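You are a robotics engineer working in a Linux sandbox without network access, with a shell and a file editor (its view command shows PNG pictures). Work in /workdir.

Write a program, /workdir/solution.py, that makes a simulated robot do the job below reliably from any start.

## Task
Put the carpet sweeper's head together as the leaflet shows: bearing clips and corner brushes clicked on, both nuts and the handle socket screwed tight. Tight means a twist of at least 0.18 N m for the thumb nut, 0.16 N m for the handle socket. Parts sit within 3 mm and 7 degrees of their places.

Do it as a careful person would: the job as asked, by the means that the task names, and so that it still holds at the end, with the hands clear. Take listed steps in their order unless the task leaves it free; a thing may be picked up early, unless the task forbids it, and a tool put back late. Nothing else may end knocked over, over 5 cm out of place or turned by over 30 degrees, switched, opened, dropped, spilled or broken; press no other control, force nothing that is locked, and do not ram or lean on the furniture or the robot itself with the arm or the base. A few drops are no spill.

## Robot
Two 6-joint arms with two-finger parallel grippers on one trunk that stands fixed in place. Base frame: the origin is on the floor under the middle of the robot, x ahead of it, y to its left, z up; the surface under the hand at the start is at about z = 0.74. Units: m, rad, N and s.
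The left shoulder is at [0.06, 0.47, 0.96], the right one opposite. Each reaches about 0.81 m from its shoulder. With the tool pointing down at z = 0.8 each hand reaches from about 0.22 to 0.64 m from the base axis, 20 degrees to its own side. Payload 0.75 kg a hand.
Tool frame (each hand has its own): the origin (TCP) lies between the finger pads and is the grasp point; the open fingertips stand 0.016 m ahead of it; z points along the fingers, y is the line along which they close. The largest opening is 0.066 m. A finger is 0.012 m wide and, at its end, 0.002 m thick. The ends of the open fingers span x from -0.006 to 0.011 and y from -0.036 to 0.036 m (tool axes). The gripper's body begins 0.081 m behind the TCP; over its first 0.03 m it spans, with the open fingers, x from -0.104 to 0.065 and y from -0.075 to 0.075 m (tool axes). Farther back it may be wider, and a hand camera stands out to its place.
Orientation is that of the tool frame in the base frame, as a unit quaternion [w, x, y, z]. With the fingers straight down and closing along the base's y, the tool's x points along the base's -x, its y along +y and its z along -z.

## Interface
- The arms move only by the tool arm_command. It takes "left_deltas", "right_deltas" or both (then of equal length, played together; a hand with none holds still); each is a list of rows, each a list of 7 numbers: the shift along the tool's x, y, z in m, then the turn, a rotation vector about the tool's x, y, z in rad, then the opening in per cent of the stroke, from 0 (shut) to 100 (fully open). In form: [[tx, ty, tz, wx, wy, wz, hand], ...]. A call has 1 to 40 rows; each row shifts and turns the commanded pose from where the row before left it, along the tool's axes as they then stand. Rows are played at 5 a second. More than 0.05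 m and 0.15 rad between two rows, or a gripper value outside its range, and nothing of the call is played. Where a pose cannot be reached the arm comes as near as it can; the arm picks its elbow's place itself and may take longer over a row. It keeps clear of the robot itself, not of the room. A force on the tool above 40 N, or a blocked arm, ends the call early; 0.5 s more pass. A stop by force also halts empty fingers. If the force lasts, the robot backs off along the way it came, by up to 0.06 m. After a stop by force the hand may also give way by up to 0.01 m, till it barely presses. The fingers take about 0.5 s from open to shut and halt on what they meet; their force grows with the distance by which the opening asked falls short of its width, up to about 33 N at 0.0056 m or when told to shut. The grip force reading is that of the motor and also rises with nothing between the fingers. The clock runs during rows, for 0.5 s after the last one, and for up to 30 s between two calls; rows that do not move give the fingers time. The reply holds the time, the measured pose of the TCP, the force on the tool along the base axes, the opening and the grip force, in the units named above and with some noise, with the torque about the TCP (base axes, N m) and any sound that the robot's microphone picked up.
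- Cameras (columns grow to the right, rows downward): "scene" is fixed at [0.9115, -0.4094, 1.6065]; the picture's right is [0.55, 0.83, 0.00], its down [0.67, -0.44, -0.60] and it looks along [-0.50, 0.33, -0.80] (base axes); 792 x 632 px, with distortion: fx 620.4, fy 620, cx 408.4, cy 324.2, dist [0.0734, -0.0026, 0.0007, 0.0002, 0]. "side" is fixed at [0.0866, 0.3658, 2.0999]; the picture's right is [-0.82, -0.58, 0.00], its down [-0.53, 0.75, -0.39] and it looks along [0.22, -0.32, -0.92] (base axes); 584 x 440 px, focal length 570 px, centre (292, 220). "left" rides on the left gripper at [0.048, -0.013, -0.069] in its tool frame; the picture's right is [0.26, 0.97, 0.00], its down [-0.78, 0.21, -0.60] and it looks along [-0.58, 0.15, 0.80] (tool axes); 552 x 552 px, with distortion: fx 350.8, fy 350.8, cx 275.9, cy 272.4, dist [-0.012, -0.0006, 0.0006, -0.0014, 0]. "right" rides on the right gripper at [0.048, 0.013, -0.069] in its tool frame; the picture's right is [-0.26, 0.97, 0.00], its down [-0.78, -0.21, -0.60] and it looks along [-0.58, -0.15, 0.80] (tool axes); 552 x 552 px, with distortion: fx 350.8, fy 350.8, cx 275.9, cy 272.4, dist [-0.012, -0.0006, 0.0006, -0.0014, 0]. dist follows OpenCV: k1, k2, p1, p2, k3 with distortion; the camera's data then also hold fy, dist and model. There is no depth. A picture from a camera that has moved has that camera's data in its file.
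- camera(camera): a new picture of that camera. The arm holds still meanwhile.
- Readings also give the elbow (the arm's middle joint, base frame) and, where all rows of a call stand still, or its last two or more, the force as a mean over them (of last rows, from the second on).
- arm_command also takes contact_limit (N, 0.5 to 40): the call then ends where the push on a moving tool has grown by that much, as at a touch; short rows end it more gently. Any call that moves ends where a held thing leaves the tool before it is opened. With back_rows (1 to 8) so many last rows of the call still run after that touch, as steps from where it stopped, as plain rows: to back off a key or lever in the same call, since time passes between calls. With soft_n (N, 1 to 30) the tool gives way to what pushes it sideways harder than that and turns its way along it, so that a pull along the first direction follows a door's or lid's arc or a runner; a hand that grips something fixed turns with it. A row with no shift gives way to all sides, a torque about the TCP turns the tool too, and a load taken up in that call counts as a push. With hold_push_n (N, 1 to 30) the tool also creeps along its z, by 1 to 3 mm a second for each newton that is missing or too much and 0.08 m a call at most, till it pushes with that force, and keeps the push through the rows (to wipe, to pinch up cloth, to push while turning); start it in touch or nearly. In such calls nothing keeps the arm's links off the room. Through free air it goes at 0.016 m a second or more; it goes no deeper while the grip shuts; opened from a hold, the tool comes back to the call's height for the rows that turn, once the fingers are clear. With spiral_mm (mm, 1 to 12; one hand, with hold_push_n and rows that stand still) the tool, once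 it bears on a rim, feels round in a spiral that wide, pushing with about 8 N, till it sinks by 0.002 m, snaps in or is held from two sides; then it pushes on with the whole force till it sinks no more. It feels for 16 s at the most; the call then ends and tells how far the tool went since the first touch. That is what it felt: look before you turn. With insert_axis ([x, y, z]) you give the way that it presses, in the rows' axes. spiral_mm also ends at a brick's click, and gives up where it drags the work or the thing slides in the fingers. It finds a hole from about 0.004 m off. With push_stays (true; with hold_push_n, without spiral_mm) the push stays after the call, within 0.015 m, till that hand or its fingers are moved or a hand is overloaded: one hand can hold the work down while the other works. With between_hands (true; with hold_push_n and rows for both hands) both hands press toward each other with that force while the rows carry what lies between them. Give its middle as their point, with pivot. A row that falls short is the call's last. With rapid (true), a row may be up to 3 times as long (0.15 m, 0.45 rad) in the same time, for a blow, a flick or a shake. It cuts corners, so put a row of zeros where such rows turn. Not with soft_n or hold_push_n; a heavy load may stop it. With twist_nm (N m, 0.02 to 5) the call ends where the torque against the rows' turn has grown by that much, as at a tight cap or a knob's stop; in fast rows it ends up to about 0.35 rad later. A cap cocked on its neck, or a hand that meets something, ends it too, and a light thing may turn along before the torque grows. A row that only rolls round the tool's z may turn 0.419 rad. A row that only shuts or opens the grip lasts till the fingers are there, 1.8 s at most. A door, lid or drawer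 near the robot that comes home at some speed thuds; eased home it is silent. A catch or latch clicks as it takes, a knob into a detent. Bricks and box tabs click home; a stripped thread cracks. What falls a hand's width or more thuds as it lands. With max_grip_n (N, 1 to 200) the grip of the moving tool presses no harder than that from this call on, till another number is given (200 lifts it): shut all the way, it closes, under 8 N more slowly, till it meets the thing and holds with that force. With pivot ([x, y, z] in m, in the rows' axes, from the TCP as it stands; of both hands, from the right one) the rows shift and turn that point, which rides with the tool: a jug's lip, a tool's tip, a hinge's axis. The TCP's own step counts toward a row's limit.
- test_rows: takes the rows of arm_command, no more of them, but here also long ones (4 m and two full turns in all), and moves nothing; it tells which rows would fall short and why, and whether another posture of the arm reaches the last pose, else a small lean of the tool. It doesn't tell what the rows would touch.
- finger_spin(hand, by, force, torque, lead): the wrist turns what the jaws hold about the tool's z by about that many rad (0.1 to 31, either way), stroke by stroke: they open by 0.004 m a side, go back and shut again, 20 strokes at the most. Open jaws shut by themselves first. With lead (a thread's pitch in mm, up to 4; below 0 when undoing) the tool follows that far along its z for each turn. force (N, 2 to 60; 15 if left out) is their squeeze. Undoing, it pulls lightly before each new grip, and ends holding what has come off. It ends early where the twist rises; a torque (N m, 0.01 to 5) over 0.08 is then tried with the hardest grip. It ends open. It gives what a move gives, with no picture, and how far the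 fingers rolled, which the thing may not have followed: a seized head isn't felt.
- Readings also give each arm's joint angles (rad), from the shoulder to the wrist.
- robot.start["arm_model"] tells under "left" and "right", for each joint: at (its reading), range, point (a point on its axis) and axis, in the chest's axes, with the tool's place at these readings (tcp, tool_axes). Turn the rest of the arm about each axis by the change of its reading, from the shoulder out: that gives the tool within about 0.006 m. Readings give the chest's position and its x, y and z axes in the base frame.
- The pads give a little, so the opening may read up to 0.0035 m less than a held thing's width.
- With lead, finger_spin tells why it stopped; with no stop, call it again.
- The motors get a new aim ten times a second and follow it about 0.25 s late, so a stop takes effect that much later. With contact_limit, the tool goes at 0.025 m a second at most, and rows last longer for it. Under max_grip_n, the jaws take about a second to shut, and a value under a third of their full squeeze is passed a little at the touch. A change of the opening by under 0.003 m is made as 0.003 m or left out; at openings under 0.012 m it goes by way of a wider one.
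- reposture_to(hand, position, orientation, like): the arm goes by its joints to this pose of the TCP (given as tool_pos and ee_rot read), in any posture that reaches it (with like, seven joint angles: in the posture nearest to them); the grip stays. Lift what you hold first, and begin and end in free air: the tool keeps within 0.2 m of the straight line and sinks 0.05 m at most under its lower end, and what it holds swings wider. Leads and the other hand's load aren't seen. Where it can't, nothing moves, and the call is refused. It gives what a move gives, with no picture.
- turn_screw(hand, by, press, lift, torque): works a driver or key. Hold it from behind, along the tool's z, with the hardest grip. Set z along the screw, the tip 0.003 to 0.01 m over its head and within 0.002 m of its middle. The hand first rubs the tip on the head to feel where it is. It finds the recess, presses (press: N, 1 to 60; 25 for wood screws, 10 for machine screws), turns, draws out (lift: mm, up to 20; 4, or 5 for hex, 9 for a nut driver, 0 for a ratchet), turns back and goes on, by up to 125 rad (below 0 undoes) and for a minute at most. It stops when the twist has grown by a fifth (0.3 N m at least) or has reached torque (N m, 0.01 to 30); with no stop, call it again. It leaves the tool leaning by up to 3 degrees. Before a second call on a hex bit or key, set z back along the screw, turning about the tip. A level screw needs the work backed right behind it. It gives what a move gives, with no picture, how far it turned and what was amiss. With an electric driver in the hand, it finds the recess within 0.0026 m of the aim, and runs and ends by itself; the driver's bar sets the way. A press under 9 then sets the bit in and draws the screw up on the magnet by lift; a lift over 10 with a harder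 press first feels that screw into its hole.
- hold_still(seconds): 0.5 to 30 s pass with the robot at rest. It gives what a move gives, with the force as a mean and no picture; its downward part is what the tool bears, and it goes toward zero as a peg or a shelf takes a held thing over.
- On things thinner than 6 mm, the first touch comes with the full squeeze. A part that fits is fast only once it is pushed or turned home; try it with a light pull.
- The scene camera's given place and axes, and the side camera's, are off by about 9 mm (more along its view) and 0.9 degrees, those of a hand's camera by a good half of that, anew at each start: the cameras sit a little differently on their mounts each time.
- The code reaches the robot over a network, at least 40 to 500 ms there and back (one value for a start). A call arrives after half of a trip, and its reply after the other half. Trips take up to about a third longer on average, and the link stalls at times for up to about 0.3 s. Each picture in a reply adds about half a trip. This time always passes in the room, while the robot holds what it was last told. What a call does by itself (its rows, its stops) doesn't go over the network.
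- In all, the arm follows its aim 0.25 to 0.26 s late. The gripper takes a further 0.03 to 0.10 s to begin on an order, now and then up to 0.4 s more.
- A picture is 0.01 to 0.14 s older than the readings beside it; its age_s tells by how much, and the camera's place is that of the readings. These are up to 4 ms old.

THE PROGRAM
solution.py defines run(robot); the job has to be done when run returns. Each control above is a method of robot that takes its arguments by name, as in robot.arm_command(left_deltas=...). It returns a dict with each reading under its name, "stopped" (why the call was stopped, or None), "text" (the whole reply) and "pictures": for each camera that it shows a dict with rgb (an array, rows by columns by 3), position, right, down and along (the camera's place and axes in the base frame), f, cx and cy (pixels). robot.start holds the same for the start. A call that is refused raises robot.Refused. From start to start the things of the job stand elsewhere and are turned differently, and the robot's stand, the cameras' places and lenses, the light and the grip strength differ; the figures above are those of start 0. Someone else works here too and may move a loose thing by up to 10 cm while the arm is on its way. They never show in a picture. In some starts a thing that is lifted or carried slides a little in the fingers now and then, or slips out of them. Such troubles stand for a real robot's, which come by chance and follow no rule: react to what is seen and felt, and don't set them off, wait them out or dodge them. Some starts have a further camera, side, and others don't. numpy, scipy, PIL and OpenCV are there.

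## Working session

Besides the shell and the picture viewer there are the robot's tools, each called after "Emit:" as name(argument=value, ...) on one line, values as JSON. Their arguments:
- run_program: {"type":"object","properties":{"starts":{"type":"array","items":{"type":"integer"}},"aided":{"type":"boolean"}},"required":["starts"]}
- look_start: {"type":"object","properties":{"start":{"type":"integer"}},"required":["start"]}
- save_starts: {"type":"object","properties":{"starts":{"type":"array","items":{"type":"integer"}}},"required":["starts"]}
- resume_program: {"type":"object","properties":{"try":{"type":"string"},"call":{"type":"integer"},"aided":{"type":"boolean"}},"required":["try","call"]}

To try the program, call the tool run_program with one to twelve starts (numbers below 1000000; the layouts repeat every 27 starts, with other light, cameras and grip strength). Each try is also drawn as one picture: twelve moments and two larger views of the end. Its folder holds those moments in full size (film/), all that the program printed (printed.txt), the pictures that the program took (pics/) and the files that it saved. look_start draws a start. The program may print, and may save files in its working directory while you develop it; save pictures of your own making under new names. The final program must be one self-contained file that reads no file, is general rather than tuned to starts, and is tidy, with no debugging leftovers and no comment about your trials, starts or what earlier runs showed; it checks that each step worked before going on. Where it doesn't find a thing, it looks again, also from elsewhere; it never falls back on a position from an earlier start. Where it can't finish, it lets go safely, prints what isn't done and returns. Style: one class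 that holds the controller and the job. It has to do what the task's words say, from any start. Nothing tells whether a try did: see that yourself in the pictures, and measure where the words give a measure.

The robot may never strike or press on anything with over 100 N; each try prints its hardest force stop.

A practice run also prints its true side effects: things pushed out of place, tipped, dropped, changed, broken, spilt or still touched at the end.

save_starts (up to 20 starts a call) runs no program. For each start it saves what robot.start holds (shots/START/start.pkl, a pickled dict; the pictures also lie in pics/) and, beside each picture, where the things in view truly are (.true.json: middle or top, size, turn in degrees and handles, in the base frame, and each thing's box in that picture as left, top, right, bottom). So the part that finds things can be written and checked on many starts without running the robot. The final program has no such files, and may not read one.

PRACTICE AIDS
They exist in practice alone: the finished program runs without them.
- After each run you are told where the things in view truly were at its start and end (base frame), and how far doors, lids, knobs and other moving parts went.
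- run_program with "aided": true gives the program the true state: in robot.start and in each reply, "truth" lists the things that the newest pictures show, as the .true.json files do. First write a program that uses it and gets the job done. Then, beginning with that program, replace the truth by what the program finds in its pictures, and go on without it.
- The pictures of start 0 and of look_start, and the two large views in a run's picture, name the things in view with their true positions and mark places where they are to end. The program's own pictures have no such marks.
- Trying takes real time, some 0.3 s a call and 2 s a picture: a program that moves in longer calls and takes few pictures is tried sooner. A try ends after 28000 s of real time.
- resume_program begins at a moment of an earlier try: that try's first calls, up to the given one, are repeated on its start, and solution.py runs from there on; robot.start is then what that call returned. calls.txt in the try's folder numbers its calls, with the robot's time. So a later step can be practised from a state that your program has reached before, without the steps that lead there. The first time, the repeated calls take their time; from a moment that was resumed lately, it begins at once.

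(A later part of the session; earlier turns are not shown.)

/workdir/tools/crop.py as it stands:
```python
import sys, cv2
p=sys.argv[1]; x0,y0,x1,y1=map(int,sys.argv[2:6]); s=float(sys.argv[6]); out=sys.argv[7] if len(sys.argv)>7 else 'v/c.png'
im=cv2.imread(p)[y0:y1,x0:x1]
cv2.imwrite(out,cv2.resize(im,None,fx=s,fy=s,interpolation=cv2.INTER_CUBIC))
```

View /workdir/v/m6.png

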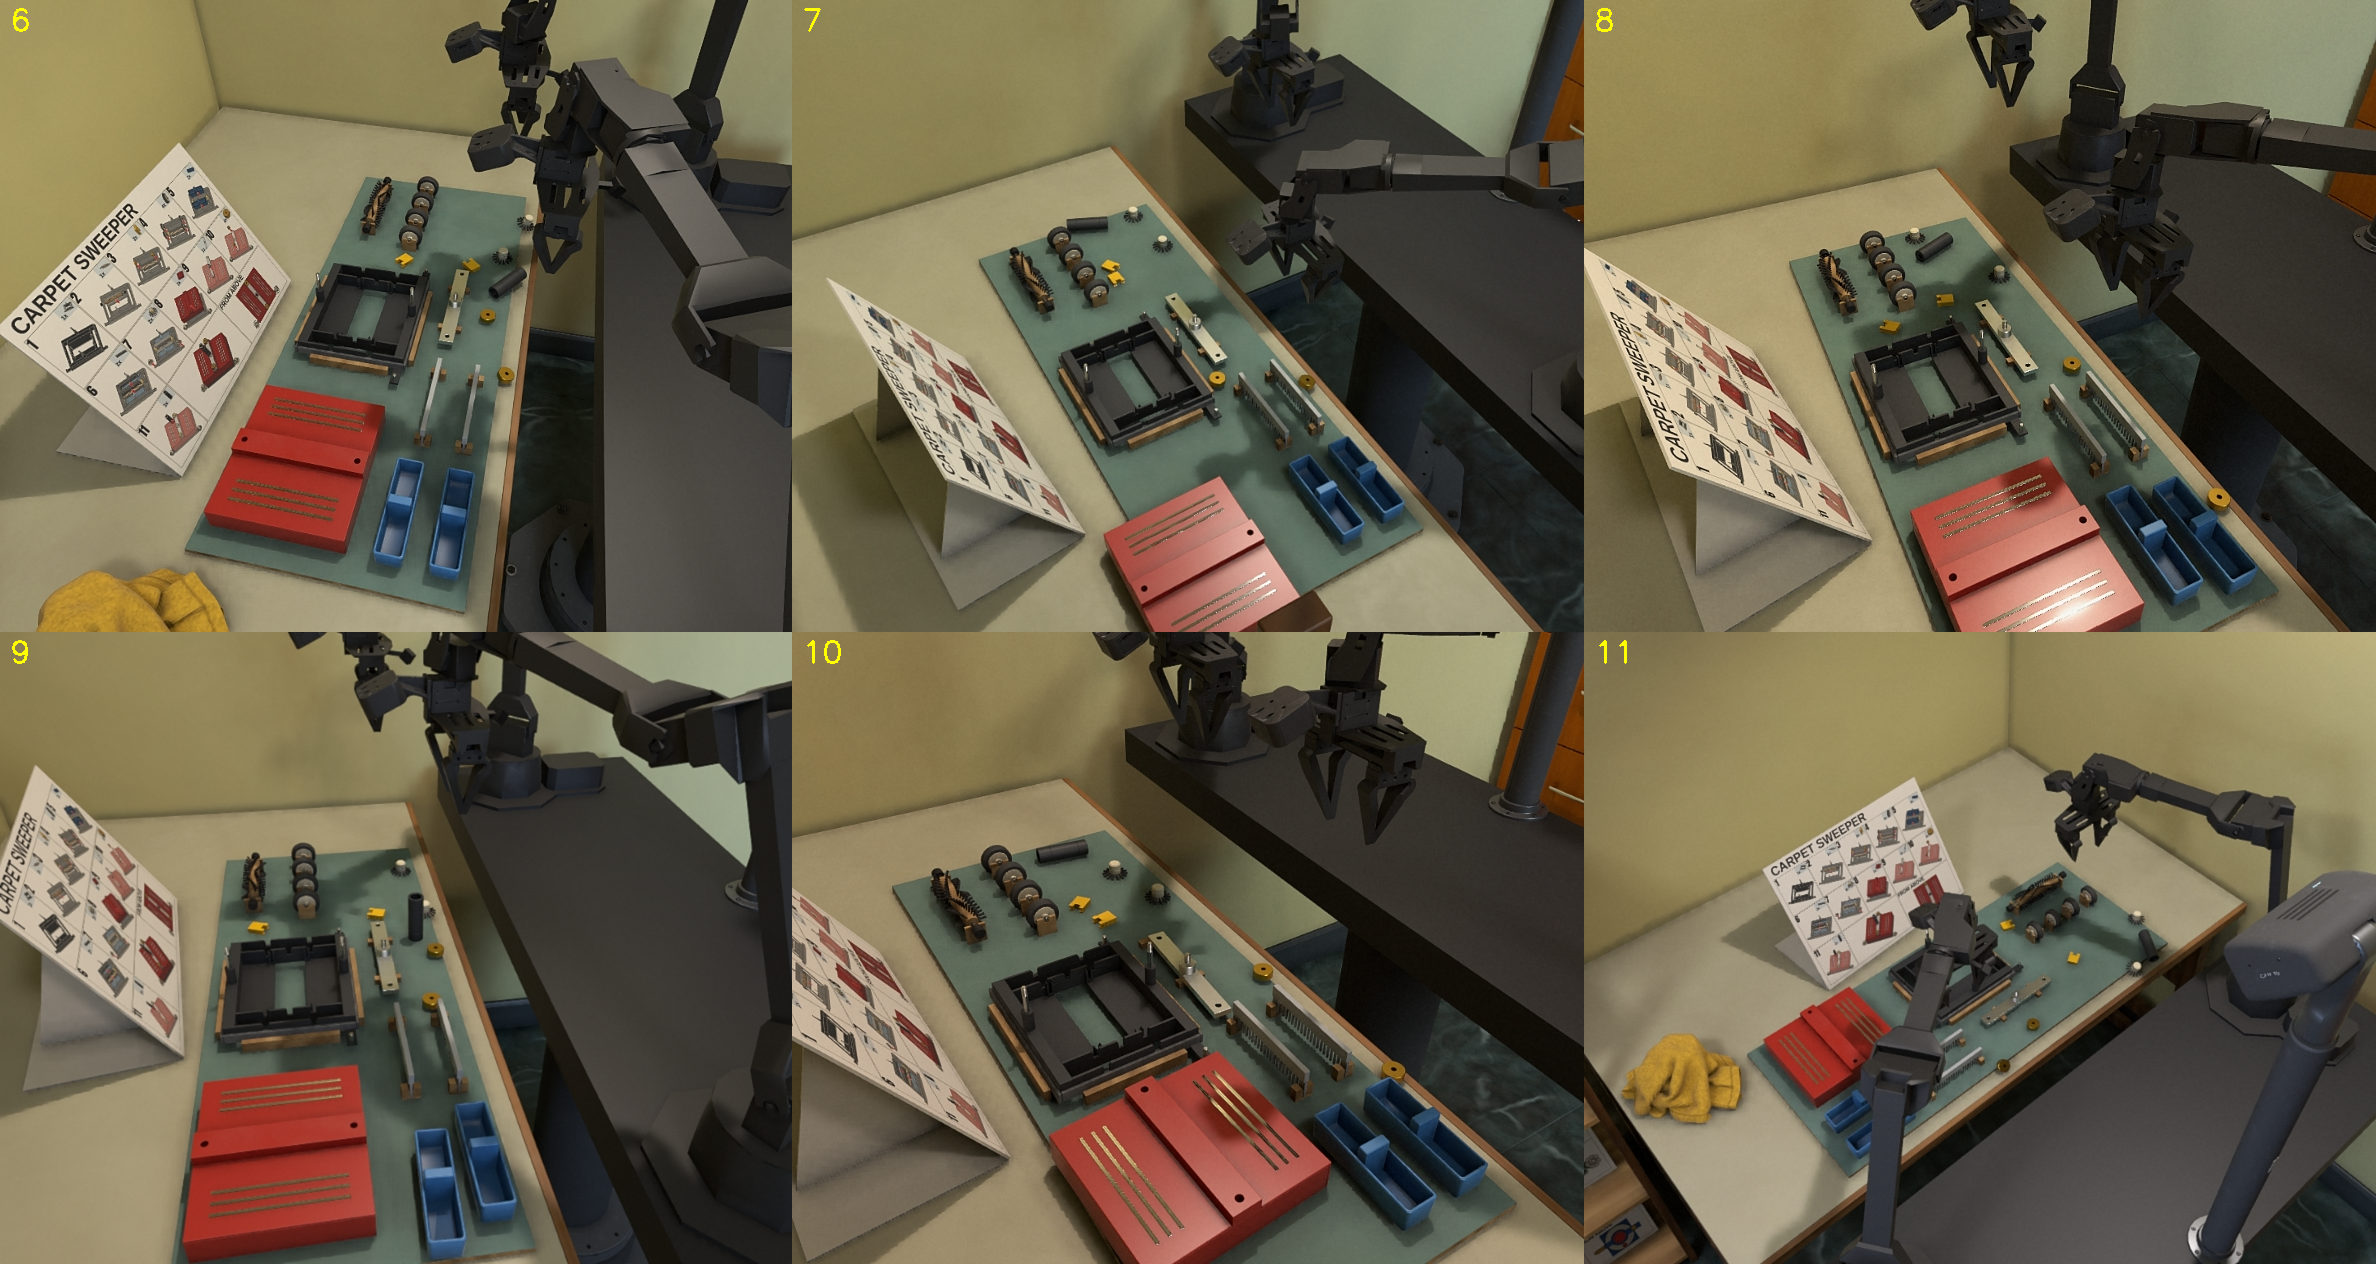

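View /workdir/v/m12.png

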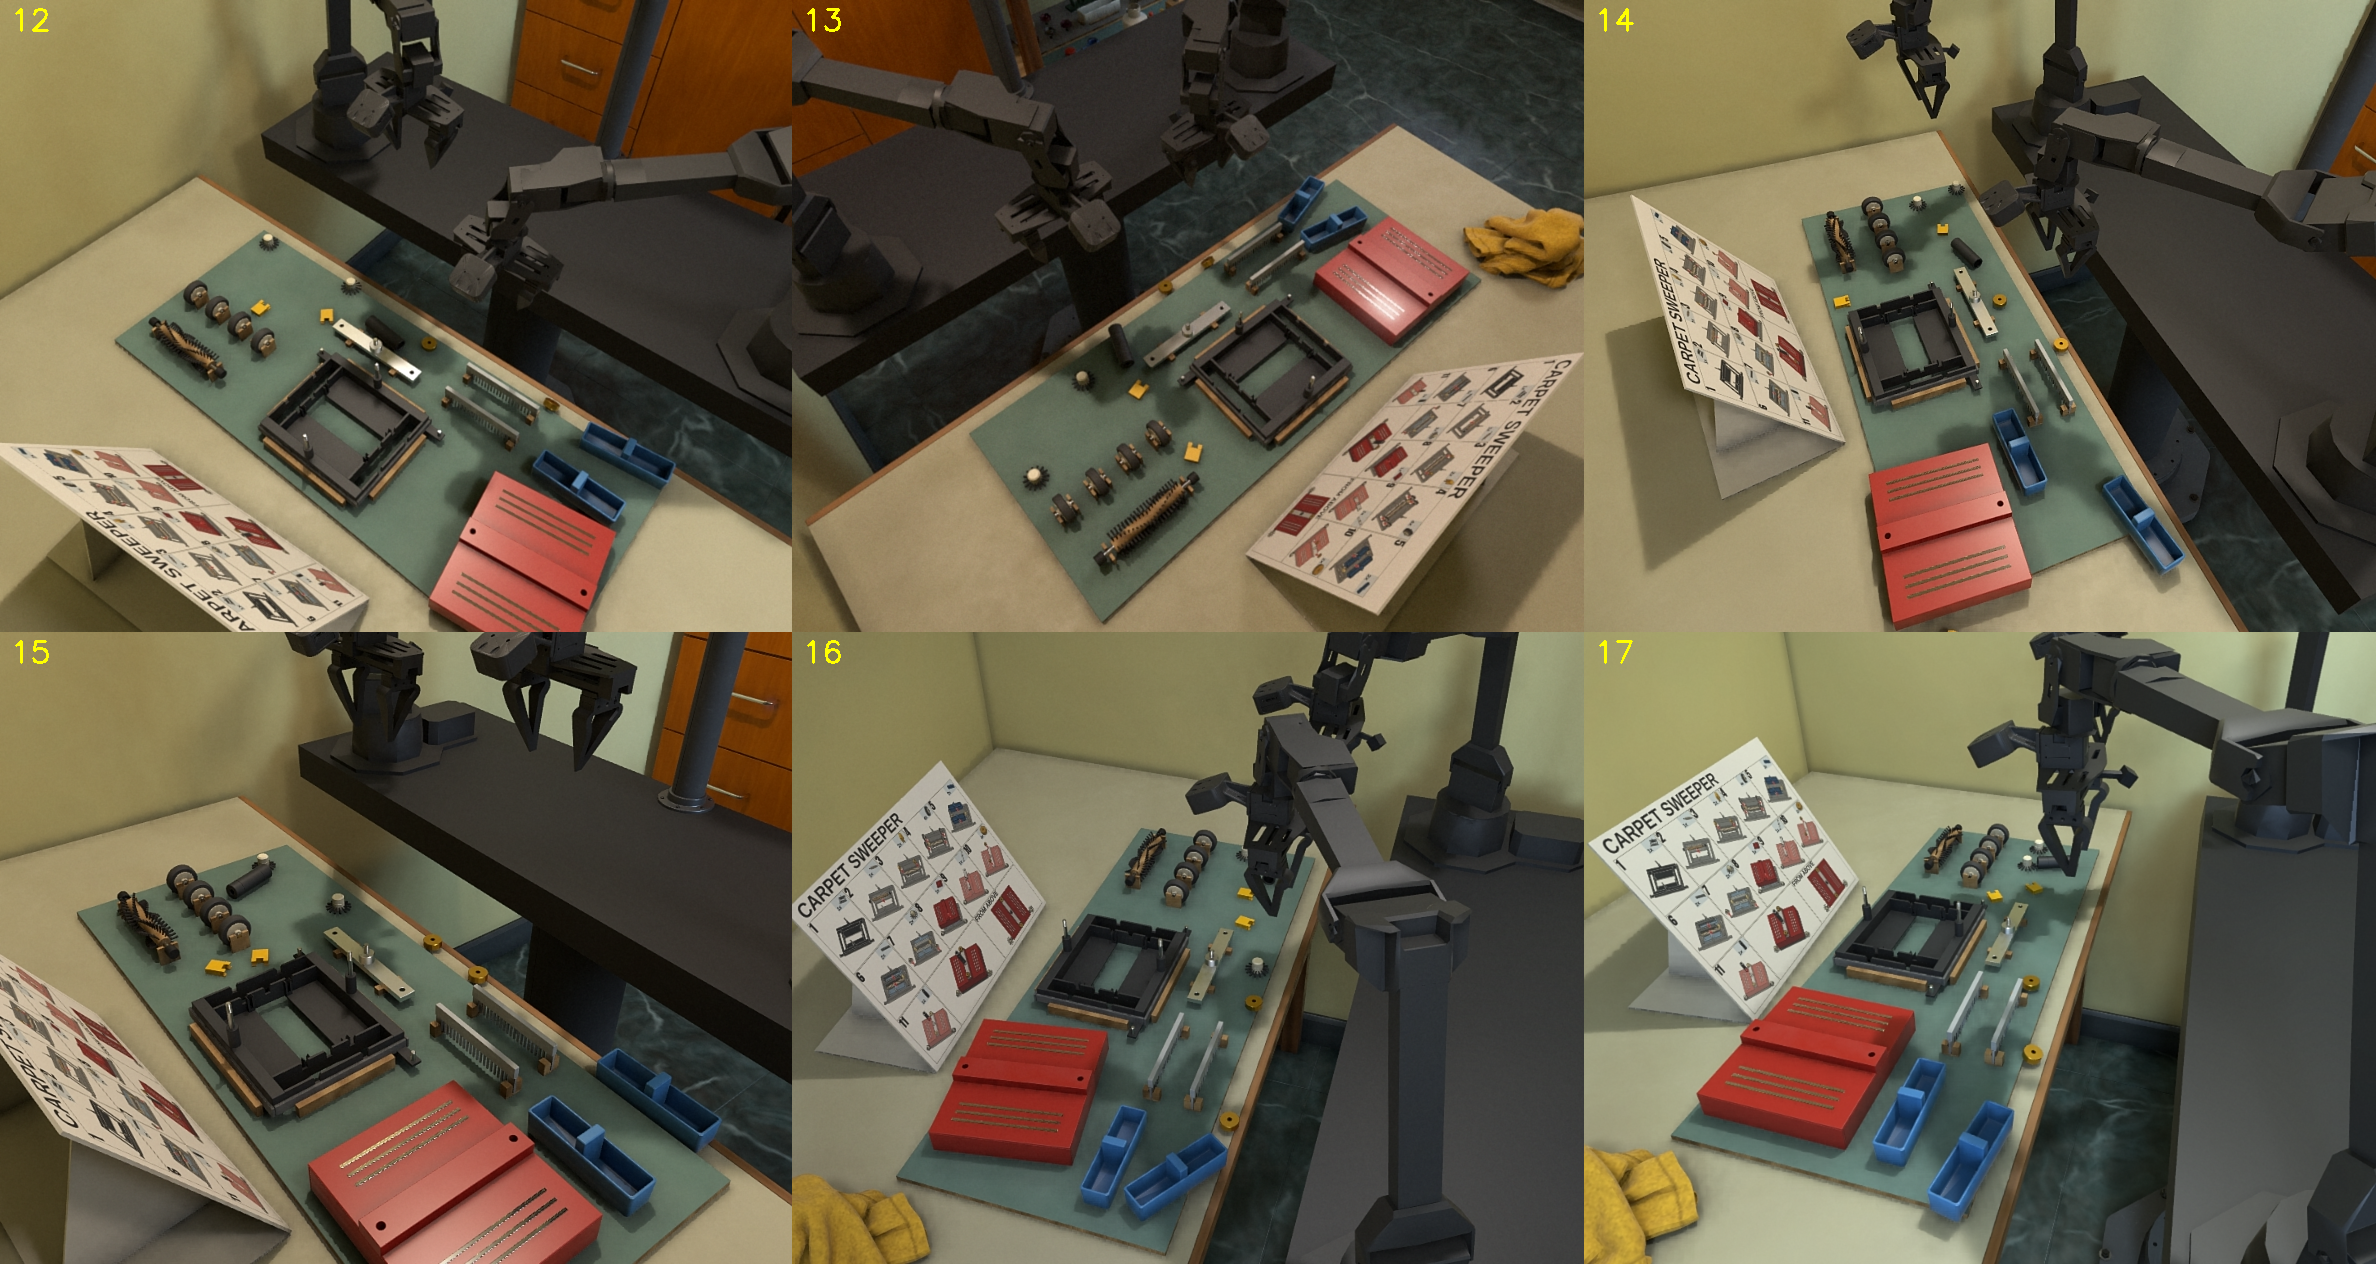

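View /workdir/v/m18.png

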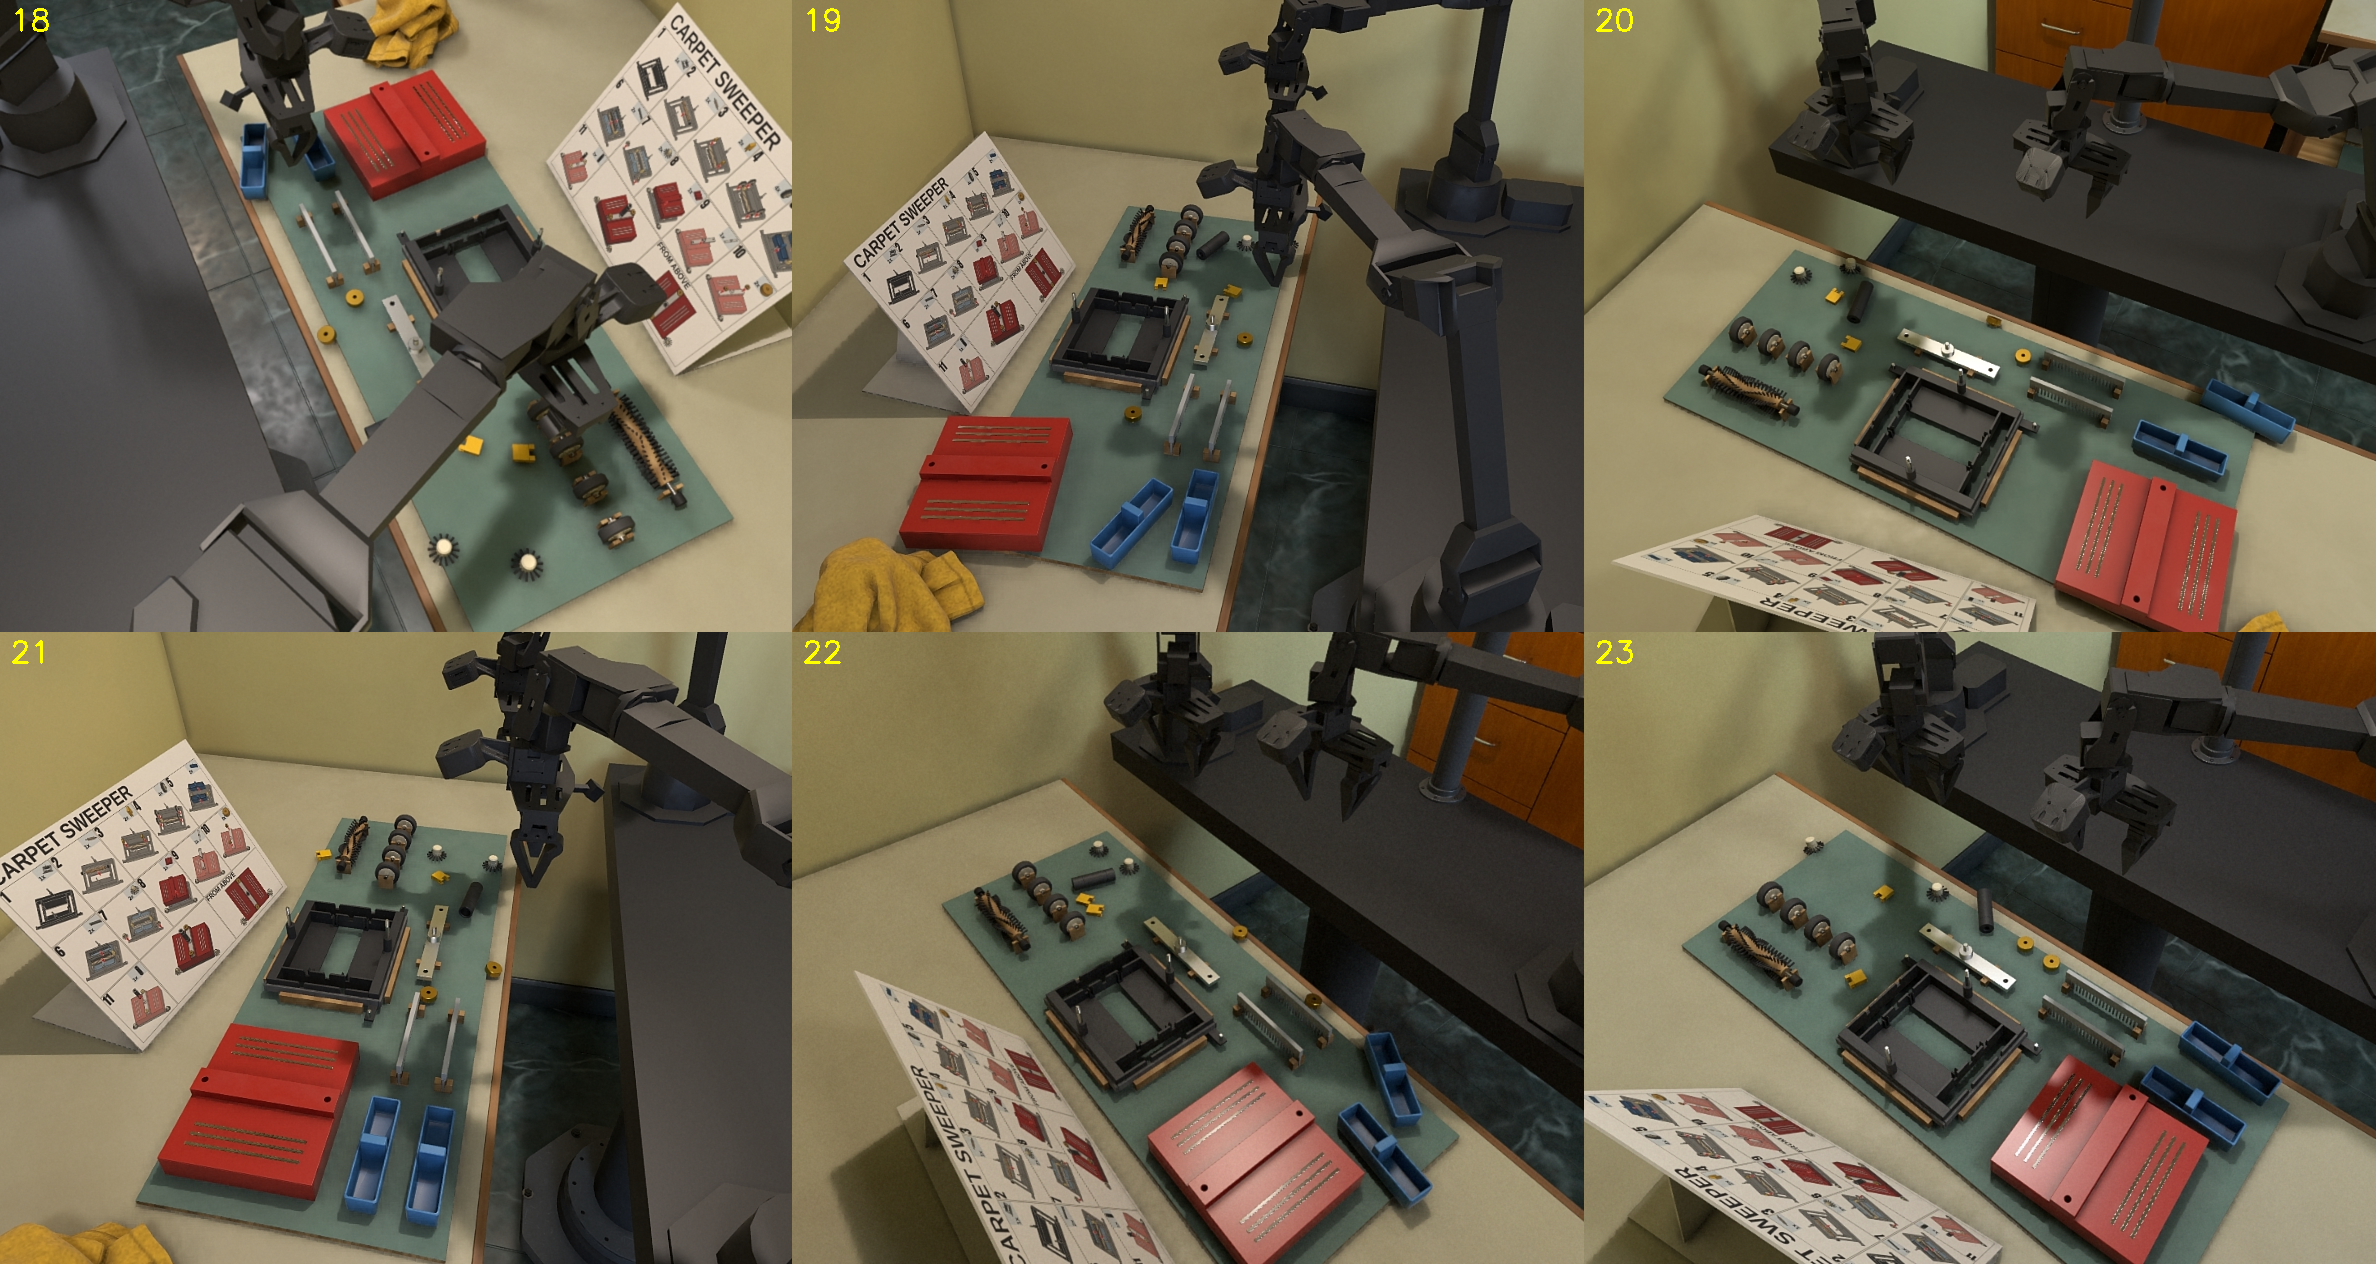

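```bash
cd /workdir; cat > solution.py <<'E'
import numpy as np, pickle, os, time
from scipy.spatial.transform import Rotation as Rot
def q2R(q): return Rot.from_quat([q[1],q[2],q[3],q[0]]).as_matrix()
DOWN=np.diag([-1.,1,-1])
def Rz(a): return Rot.from_rotvec([0,0,a]).as_matrix()
def Ry(a): return Rot.from_rotvec([0,a,0]).as_matrix()
def run(robot):
    print(os.getcwd(), os.listdir('.'), os.cpu_count())
    s=robot.start
    print(s.get('truth'))
    cmd={h:(np.array(s[h+'_tool_pos']),q2R(s[h+'_ee_rot'])) for h in('left','right')}
    log=[]
    def move(h,p,R,g=100):
        p0,R0=cmd[h]; p=np.array(p)
        w=Rot.from_matrix(R0.T@R).as_rotvec()
        n=int(max(np.linalg.norm(p-p0)/0.03,np.linalg.norm(w)/0.12))+1
        rows=[];Rc=R0
        for i in range(n):
            rows.append(list(Rc.T@(p-p0)/n)+list(w/n)+[g]); Rc=Rc@Rot.from_rotvec(w/n).as_matrix()
        rows.append([0]*6+[g])
        t=time.time()
        r=robot.arm_command(**{h+'_deltas':[[float(x) for x in r] for r in rows]})
        cmd[h]=(p,R)
        print(h,'cmd',np.round(p,4),'err',np.round(np.array(r[h+'_tool_pos'])-p,4),np.round(np.degrees(Rot.from_matrix(q2R(r[h+'_ee_rot'])@R.T).as_rotvec()),2),r['stopped'],list(r['pictures']),r['time'],time.time()-t)
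        return r
    def pic(c):
        t=time.time()
        r=robot.camera(camera=c); log.append(r); print('pic',c,r['time'],time.time()-t); return r
    r=move('left',[0.35,0.3,1.0],DOWN); print(r['text'])
    move('right',[0.55,-0.12,1.02],Ry(-0.35)@DOWN); r=pic('right'); print(r['text'])
    move('right',[0.66,-0.16,0.98],Ry(-0.3)@DOWN); pic('right')
    move('right',[0.66,-0.05,0.98],Ry(-0.3)@DOWN); pic('right')
    move('right',[0.66,0.04,0.98],Ry(-0.3)@DOWN); pic('right')
    move('right',[0.5,-0.08,0.92],Ry(0.3)@DOWN); pic('right')
    move('right',[0.52,-0.15,0.86],DOWN); pic('right')
    move('right',[0.52,-0.0,0.86],DOWN); pic('right')
    move('right',[0.42,-0.22,0.84],DOWN); pic('right')
    move('right',[0.52,-0.3,0.86],DOWN); pic('right')
    move('right',[0.52,-0.3,0.96],DOWN,0); pic('right')
    pickle.dump(log,open('log.pkl','wb'))
E
```

```text
(no output)
```

Emit:
run_program(starts=[0], aided=true)

```text
start 0: the program crashed; ended at 5 s after 3 calls; force stops 0; side effects: none; picture: runs/003_start0/film.png
truly, at the start (base frame, m): brush roller middle [0.62, -0.335, 0.773], turned 0.0 degrees; sweeper wheel middle [0.529, -0.245, 0.773], turned 0.0 degrees; sweeper wheel middle [0.529, -0.303, 0.773], turned 0.0 degrees; fluff pan middle [0.422, 0.353, 0.771], turned -74.0 degrees; brush comb middle [0.415, 0.135, 0.771], turned -90.0 degrees; sweeper wheel middle [0.529, -0.361, 0.773], turned 0.0 degrees; sweeper wheel middle [0.529, -0.419, 0.773], turned 0.0 degrees; fluff pan middle [0.352, 0.315, 0.771], turned -90.0 degrees; brush comb middle [0.355, 0.135, 0.771], turned -90.0 degrees; sweeper hood middle [0.57, 0.275, 0.772], turned -90.0 degrees; handle yoke middle [0.415, -0.085, 0.775], turned 0.0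 degrees; bearing clip middle [0.4, -0.324, 0.752], turned -68.0 degrees; corner brush middle [0.381, -0.243, 0.759], turned -104.0 degrees; thumb nut middle [0.314, 0.085, 0.752], turned 154.0 degrees; bearing clip middle [0.453, -0.189, 0.752], turned 113.0 degrees; corner brush middle [0.392, -0.46, 0.759], turned 90.0 degrees
truly, at the end (base frame, m): brush roller middle [0.62, -0.335, 0.773], turned 0.0 degrees; sweeper wheel middle [0.529, -0.245, 0.773], turned 0.0 degrees; sweeper wheel middle [0.529, -0.303, 0.773], turned 0.0 degrees; fluff pan middle [0.422, 0.353, 0.771], turned -74.0 degrees; brush comb middle [0.415, 0.135, 0.771], turned -90.0 degrees; sweeper wheel middle [0.529, -0.361, 0.773], turned 0.0 degrees; sweeper wheel middle [0.529, -0.419, 0.773], turned 0.0 degrees; fluff pan middle [0.352, 0.315, 0.771], turned -90.0 degrees; brush comb middle [0.355, 0.135, 0.771], turned -90.0 degrees; sweeper hood middle [0.57, 0.275, 0.772], turned -90.0 degrees; handle yoke middle [0.415, -0.085, 0.775], turned 0.0 degrees; bearing clip middle [0.4, -0.324, 0.752], turned -68.0 degrees; corner brush middle [0.381, -0.243, 0.759], turned -104.0 degrees; thumb nut middle [0.314, 0.085, 0.752], turned 154.0 degrees; bearing clip middle [0.453, -0.189, 0.752], turned 113.0 degrees; corner brush middle [0.392, -0.46, 0.759], turned 90.0 degrees
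': 'handle yoke', 'centre': [0.415, -0.085, 0.775], 'size': [0.024, 0.184, 0.034], 'yaw': 0.0, 'tilt': 0, 'foot_top_z': [0.758, 0.792]}, {'name': 'bearing clip', 'centre': [0.4, -0.324, 0.752], 'size': [0.009, 0.022, 0.028], 'yaw': -68.0, 'tilt': 90, 'foot_top_z': [0.748, 0.757]}, {'name': 'corner brush', 'centre': [0.381, -0.243, 0.759], 'size': [0.038, 0.038, 0.022], 'yaw': -104.0, 'tilt': 0, 'foot_top_z': [0.748, 0.77]}, {'name': 'thumb nut', 'centre': [0.314, 0.085, 0.752], 'size': [0.027, 0.026, 0.014], 'yaw': 154.0, 'tilt': 50, 'foot_top_z': [0.734, 0.769]}, {'name': 'bearing clip', 'centre': [0.453, -0.189, 0.752], 'size': [0.009, 0.022, 0.028], 'yaw': 113.0, 'tilt': 90, 'foot_top_z': [0.748, 0.757]}, {'name': 'corner brush', 'centre': [0.392, -0.46, 0.759], 'size': [0.038, 0.038, 0.022], 'yaw': 90.0, 'tilt': 0, 'foot_top_z': [0.748, 0.77]}]
left cmd [0.35 0.3  1.  ] err [ 0.002  -0.0019 -0.0041] [0.23 0.92 0.  ] None [] 2.5 1.3337390422821045
time: 2.5
left_tool_pos: [0.352, 0.2981, 0.9959]
left_ee_rot: [-0.008, 0.0, 1.0, 0.002]
left_force: [9.1, -6.0, 2.3]
left_moment: [0.21, 0.19, 0.02]
left_width: 0.066
left_gripper_force: 0.1
left_joint angles: [0.531, -0.033, 0.0, 1.826, 0.003, 1.367, 0.529]
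left_elbow: [0.1032, 0.4451, 1.262]
right_tool_pos: [0.4386, -0.3022, 1.0313]
right_ee_rot: [-0.006, -0.001, 1.0, -0.001]
right_force: [-0.4, 1.0, -0.6]
right_moment: [-0.01, -0.13, -0.04]
right_width: 0.066
right_gripper_force: 0.0
right_joint angles: [0.415, 0.195, 0.0, 1.414, 0.003, 1.545, 0.414]
right_elbow: [0.167, -0.423, 1.243]
left joints allow a turn about the tool's z of: [3.491, -2.443]
chest position: [-0.0001, -0.0, 0.9599]
chest axes: [[1.0, 0.0, 0.0], [0.0, 1.0, 0.0], [0.0, 0.0, 1.0]]
right cmd [ 0.55 -0.12  1.02] err [ 0.0017 -0.0004  0.0051] [ 0.23 -0.23  0.04] None [] 4.9 1.3269805908203125
Traceback (most recent call last):
  File "solution.py", line 30, in run
    move('right',[0.55,-0.12,1.02],Ry(-0.35)@DOWN); r=pic('right'); print(r['text'])
                                                      ~~~^^^^^^^^^
  File "solution.py", line 28, in pic
    r=robot.camera(camera=c); log.append(r); print('pic',c,r['time'],time.time()-t); return r
                                                           ~^^^^^^^^
KeyError: 'time'
```

```bash
cd /workdir; ls -laR runs/003_start0 | head -50; head -c 600 runs/003_start0/printed.txt; echo; cat runs/003_start0/calls.txt | cut -c1-300; sed -i "s/print('pic',c,r\['time'\],time.time()-t)/print('pic',c,list(r),time.time()-t)/; s/    print(s.get('truth'))//" solution.py
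```

```text
runs/003_start0:
total 872
drwxr-xr-x 4 agent agent   4096 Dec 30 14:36 .
drwxr-xr-x 3 agent agent   4096 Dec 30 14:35 ..
-rw-r--r-- 1 agent agent     55 Jan  1  1970 calls.txt
drwxr-xr-x 2 agent agent   4096 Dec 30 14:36 film
-rw-r--r-- 1 agent agent 862503 Jan  1  1970 film.png
drwxr-xr-x 2 agent agent   4096 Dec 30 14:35 pics
-rw-r--r-- 1 agent agent   4014 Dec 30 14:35 printed.txt
-rw-r--r-- 1 agent agent   2072 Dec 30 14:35 solution.py

runs/003_start0/film:
total 3020
drwxr-xr-x 2 agent agent   4096 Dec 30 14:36 .
drwxr-xr-x 4 agent agent   4096 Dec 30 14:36 ..
-rw-r--r-- 1 agent agent 259594 Jan  1  1970 00_0s.png
-rw-r--r-- 1 agent agent 259594 Jan  1  1970 01_0s.png
-rw-r--r-- 1 agent agent 259594 Jan  1  1970 02_0s.png
-rw-r--r-- 1 agent agent 252524 Jan  1  1970 03_5s.png
-rw-r--r-- 1 agent agent 252524 Jan  1  1970 04_5s.png
-rw-r--r-- 1 agent agent 252524 Jan  1  1970 05_5s.png
-rw-r--r-- 1 agent agent 252524 Jan  1  1970 06_5s.png
-rw-r--r-- 1 agent agent 252524 Jan  1  1970 07_5s.png
-rw-r--r-- 1 agent agent 252524 Jan  1  1970 08_5s.png
-rw-r--r-- 1 agent agent 256793 Jan  1  1970 09_5s.png
-rw-r--r-- 1 agent agent 256793 Jan  1  1970 10_5s.png
-rw-r--r-- 1 agent agent 256793 Jan  1  1970 11_5s.png

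runs/003_start0/pics:
total 2212
drwxr-xr-x 2 agent agent   4096 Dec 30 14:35 .
drwxr-xr-x 4 agent agent   4096 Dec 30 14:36 ..
-rw-r--r-- 1 agent agent    277 Jan  1  1970 000_left.json
-rw-r--r-- 1 agent agent 370699 Jan  1  1970 000_left.png
-rw-r--r-- 1 agent agent    277 Jan  1  1970 000_right.json
-rw-r--r-- 1 agent agent 386449 Jan  1  1970 000_right.png
-rw-r--r-- 1 agent agent    274 Jan  1  1970 000_scene.json
-rw-r--r-- 1 agent agent 705432 Jan  1  1970 000_scene.png
-rw-r--r-- 1 agent agent    198 Jan  1  1970 000_side.json
-rw-r--r-- 1 agent agent 361119 Jan  1  1970 000_side.png
-rw-r--r-- 1 agent agent    279 Jan  1  1970 003_right.json
-rw-r--r-- 1 agent agent 400371 Jan  1  1970 003_right.png
/workdir/runs/003_start0 ['.link', 'solution.py', 'printed.txt', 'pics'] 2
[{'name': 'brush roller', 'centre': [0.62, -0.335, 0.773], 'size': [0.041, 0.041, 0.184], 'yaw': 0.0, 'tilt': 90, 'foot_top_z': [0.749, 0.797]}, {'name': 'sweeper wheel', 'centre': [0.529, -0.245, 0.773], 'size': [0.046, 0.046, 0.029], 'yaw': 0.0, 'tilt': 90, 'foot_top_z': [0.746, 0.8]}, {'name': 'sweeper wheel', 'centre': [0.529, -0.303, 0.773], 'size': [0.046, 0.046, 0.029], 'yaw': 0.0, 'tilt': 90, 'foot_top_z': [0.746, 0.8]}, {'name': 'fluff pan', 'centre': [0.422, 0.353, 0.771], 'size': [0.137, 0.038, 0.046], 'yaw':
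1 2.5 s arm_command
2 4.9 s arm_command
3 5.1 s camera
```

Emit:
run_program(starts=[0], aided=true)

```text
start 0: the program ran to its end; ended at 22 s after 21 calls; force stops 0; side effects: none; picture: runs/004_start0/film.png
truly, at the start (base frame, m): brush roller middle [0.62, -0.335, 0.773], turned 0.0 degrees; sweeper wheel middle [0.529, -0.245, 0.773], turned 0.0 degrees; sweeper wheel middle [0.529, -0.303, 0.773], turned 0.0 degrees; fluff pan middle [0.422, 0.353, 0.771], turned -74.0 degrees; brush comb middle [0.415, 0.135, 0.771], turned -90.0 degrees; sweeper wheel middle [0.529, -0.361, 0.773], turned 0.0 degrees; sweeper wheel middle [0.529, -0.419, 0.773], turned 0.0 degrees; fluff pan middle [0.352, 0.315, 0.771], turned -90.0 degrees; brush comb middle [0.355, 0.135, 0.771], turned -90.0 degrees; sweeper hood middle [0.57, 0.275, 0.772], turned -90.0 degrees; handle yoke middle [0.415, -0.085, 0.775], turned 0.0 degrees; bearing clip middle [0.4, -0.324, 0.752], turned -68.0 degrees; corner brush middle [0.381, -0.243, 0.759], turned -104.0 degrees; thumb nut middle [0.314, 0.085, 0.752], turned 154.0 degrees; bearing clip middle [0.453, -0.189, 0.752], turned 113.0 degrees; corner brush middle [0.392, -0.46, 0.759], turned 90.0 degrees
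truly, at the end (base frame, m): brush roller middle [0.62, -0.335, 0.773], turned 0.0 degrees; sweeper wheel middle [0.529, -0.245, 0.773], turned 0.0 degrees; sweeper wheel middle [0.529, -0.303, 0.773], turned 0.0 degrees; fluff pan middle [0.422, 0.353, 0.771], turned -74.0 degrees; brush comb middle [0.415, 0.135, 0.771], turned -90.0 degrees; sweeper wheel middle [0.529, -0.361, 0.773], turned 0.0 degrees; sweeper wheel middle [0.529, -0.419, 0.773], turned 0.0 degrees; fluff pan middle [0.352, 0.315, 0.771], turned -90.0 degrees; brush comb middle [0.355, 0.135, 0.771], turned -90.0 degrees; sweeper hood middle [0.57, 0.275, 0.772], turned -90.0 degrees; handle yoke middle [0.415, -0.085, 0.775], turned 0.0 degrees; bearing clip middle [0.4, -0.324, 0.752], turned -68.0 degrees; corner brush middle [0.381, -0.243, 0.759], turned -104.0 degrees; thumb nut middle [0.314, 0.085, 0.752], turned 154.0 degrees; bearing clip middle [0.453, -0.189, 0.752], turned 113.0 degrees; corner brush middle [0.392, -0.46, 0.759], turned 90.0 degrees
_gripper_force: 0.1
left_joint angles: [0.531, -0.033, 0.0, 1.826, 0.003, 1.368, 0.531]
left_elbow: [0.1032, 0.4451, 1.262]
right_tool_pos: [0.4386, -0.3022, 1.0313]
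right_ee_rot: [-0.006, -0.001, 1.0, -0.001]
right_force: [-0.4, 1.0, -0.6]
right_moment: [-0.01, -0.13, -0.04]
right_width: 0.066
right_gripper_force: 0.0
right_joint angles: [0.415, 0.195, 0.0, 1.414, 0.003, 1.545, 0.414]
right_elbow: [0.167, -0.423, 1.243]
left joints allow a turn about the tool's z of: [3.491, -2.443]
chest position: [-0.0001, -0.0, 0.9599]
chest axes: [[1.0, 0.0, 0.0], [0.0, 1.0, 0.0], [0.0, 0.0, 1.0]]
right cmd [ 0.55 -0.12  1.02] err [ 0.002  -0.0002  0.0057] [ 0.41 -0.34  0.31] None [] 4.9 1.369426965713501
pic right ['stopped', 'text', 'taken', 'truth', 'pictures'] 0.5901563167572021
taken
right cmd [ 0.66 -0.16  0.98] err [-0.1023  0.0399  0.0452] [ 0.57 -3.68  0.09] None [] 6.1 0.7565677165985107
pic right ['stopped', 'text', 'taken', 'truth', 'pictures'] 0.48897409439086914
right cmd [ 0.66 -0.05  0.98] err [-0.1024 -0.071   0.0394] [ 0.13 -2.96 -0.1 ] None [] 7.2 0.5438785552978516
pic right ['stopped', 'text', 'taken', 'truth', 'pictures'] 0.496295690536499
right cmd [0.66 0.04 0.98] err [-0.1032 -0.1597  0.0392] [ 0.24 -2.98 -0.08] None [] 8.3 0.5363655090332031
pic right ['stopped', 'text', 'taken', 'truth', 'pictures'] 0.5235061645507812
right cmd [ 0.5  -0.08  0.92] err [-0.1004 -0.158   0.0194] [-0.44 -2.71  0.18] None [] 11.1 1.4433963298797607
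pic right ['stopped', 'text', 'taken', 'truth', 'pictures'] 0.7235410213470459
right cmd [ 0.52 -0.15  0.86] err [-0.1005 -0.1582  0.0224] [-0.23 -1.83  0.23] None [] 12.9 0.9641673564910889
pic right ['stopped', 'text', 'taken', 'truth', 'pictures'] 0.49528026580810547
right cmd [ 0.52 -0.    0.86] err [-0.0997 -0.1614  0.0318] [ 0.23 -3.21  0.23] None [] 15.2 1.2156846523284912
pic right ['stopped', 'text', 'taken', 'truth', 'pictures'] 0.5464825630187988
right cmd [ 0.42 -0.22  0.84] err [-0.0977 -0.1574  0.0211] [-0.11 -2.52  0.  ] None [] 18.0 1.5401332378387451
pic right ['stopped', 'text', 'taken', 'truth', 'pictures'] 0.7402300834655762
right cmd [ 0.52 -0.3   0.86] err [-0.1001 -0.1574  0.0317] [ 0.46 -3.44  0.  ] None [] 20.1 1.0905735492706299
pic right ['stopped', 'text', 'taken', 'truth', 'pictures'] 0.49237513542175293
right cmd [ 0.52 -0.3   0.96] err [-0.1047 -0.1583  0.019 ] [ 0.34 -1.6   0.11] None [] 22.0 1.005983591079712
pic right ['stopped', 'text', 'taken', 'truth', 'pictures'] 2.88748836517334
```

```bash
cd /workdir; ls runs/004_start0 runs/004_start0/pics; cat > tools/mos.py <<'E'
import sys, cv2, numpy as np
out=sys.argv[1]; ncol=int(sys.argv[2]); s=float(sys.argv[3]); fs=sys.argv[4:]
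ims=[]
for f in fs:
    im=cv2.imread(f); im=cv2.resize(im,None,fx=s,fy=s,interpolation=cv2.INTER_CUBIC if s>1 else cv2.INTER_AREA)
    cv2.putText(im,f.split('/')[-1][:-4],(5,18),0,0.6,(0,255,255),2); ims.append(im)
H=max(i.shape[0] for i in ims); W=max(i.shape[1] for i in ims)
n=-(-len(ims)//ncol); M=np.zeros((n*H,ncol*W,3),np.uint8)
for k,i in enumerate(ims): M[k//ncol*H:k//ncol*H+i.shape[0],k%ncol*W:k%ncol*W+i.shape[1]]=i
cv2.imwrite(out,M)
E
python3 tools/mos.py v/a.png 3 1 runs/004_start0/pics/0{03,09,11,13,15,21}_right.png;  python3 tools/crop.py runs/004_start0/pics/003_right.png 0 0 552 552 2.6 v/b.png
```

```text
runs/004_start0:
calls.txt
film
film.png
log.pkl
pics
printed.txt
solution.py

runs/004_start0/pics:
000_left.json
000_left.png
000_right.json
000_right.png
000_scene.json
000_scene.png
000_side.json
000_side.png
003_right.json
003_right.png
006_right.json
006_right.png
008_right.json
008_right.png
010_right.json
010_right.png
013_right.json
013_right.png
015_right.json
015_right.png
017_right.json
017_right.png
020_right.json
020_right.png
022_right.json
022_right.png
024_right.json
024_right.png[ WARN:0@0.016] global loadsave.cpp:275 findDecoder imread_('runs/004_start0/pics/009_right.png'): can't open/read file: check file path/integrity
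Traceback (most recent call last):
  File "/workdir/tools/mos.py", line 5, in <module>
    im=cv2.imread(f); im=cv2.resize(im,None,fx=s,fy=s,interpolation=cv2.INTER_CUBIC if s>1 else cv2.INTER_AREA)
                         ~~~~~~~~~~^^^^^^^^^^^^^^^^^^^^^^^^^^^^^^^^^^^^^^^^^^^^^^^^^^^^^^^^^^^^^^^^^^^^^^^^^^^^
cv2.error: OpenCV(4.12.0) /io/opencv/modules/imgproc/src/resize.cpp:4208: error: (-215:Assertion failed) !ssize.empty() in function 'resize'
```

View /workdir/v/a.png

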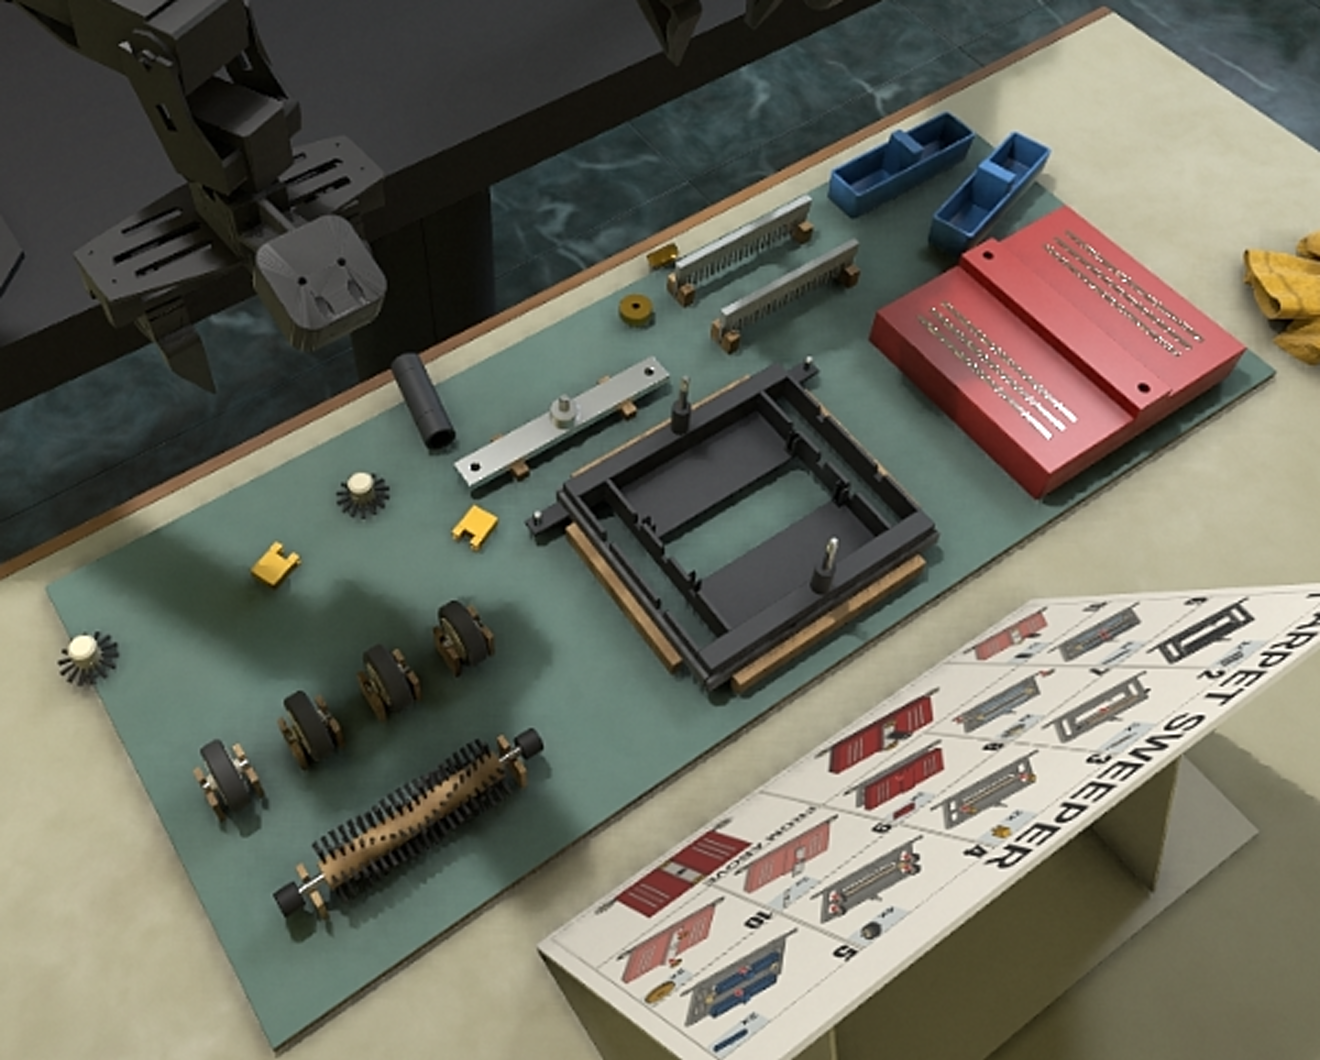

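```bash
cd /workdir; python3 tools/mos.py v/a.png 3 1 runs/004_start0/pics/0{03,13,15,17,20,24}_right.png; cat runs/004_start0/calls.txt | head -30
```

```text
1 2.4 s arm_command
2 4.9 s arm_command
3 5.1 s camera
4 6.1 s arm_command
5 6.3 s camera
6 7.2 s arm_command
7 7.4 s camera
8 8.3 s arm_command
9 8.5 s camera
10 11.1 s arm_command
11 11.2 s camera
12 12.9 s arm_command
13 13.0 s camera
14 15.2 s arm_command
15 15.3 s camera
16 18.0 s arm_command
17 18.2 s camera
18 20.1 s arm_command
19 20.3 s camera
20 22.0 s arm_command
21 22.1 s camera
```

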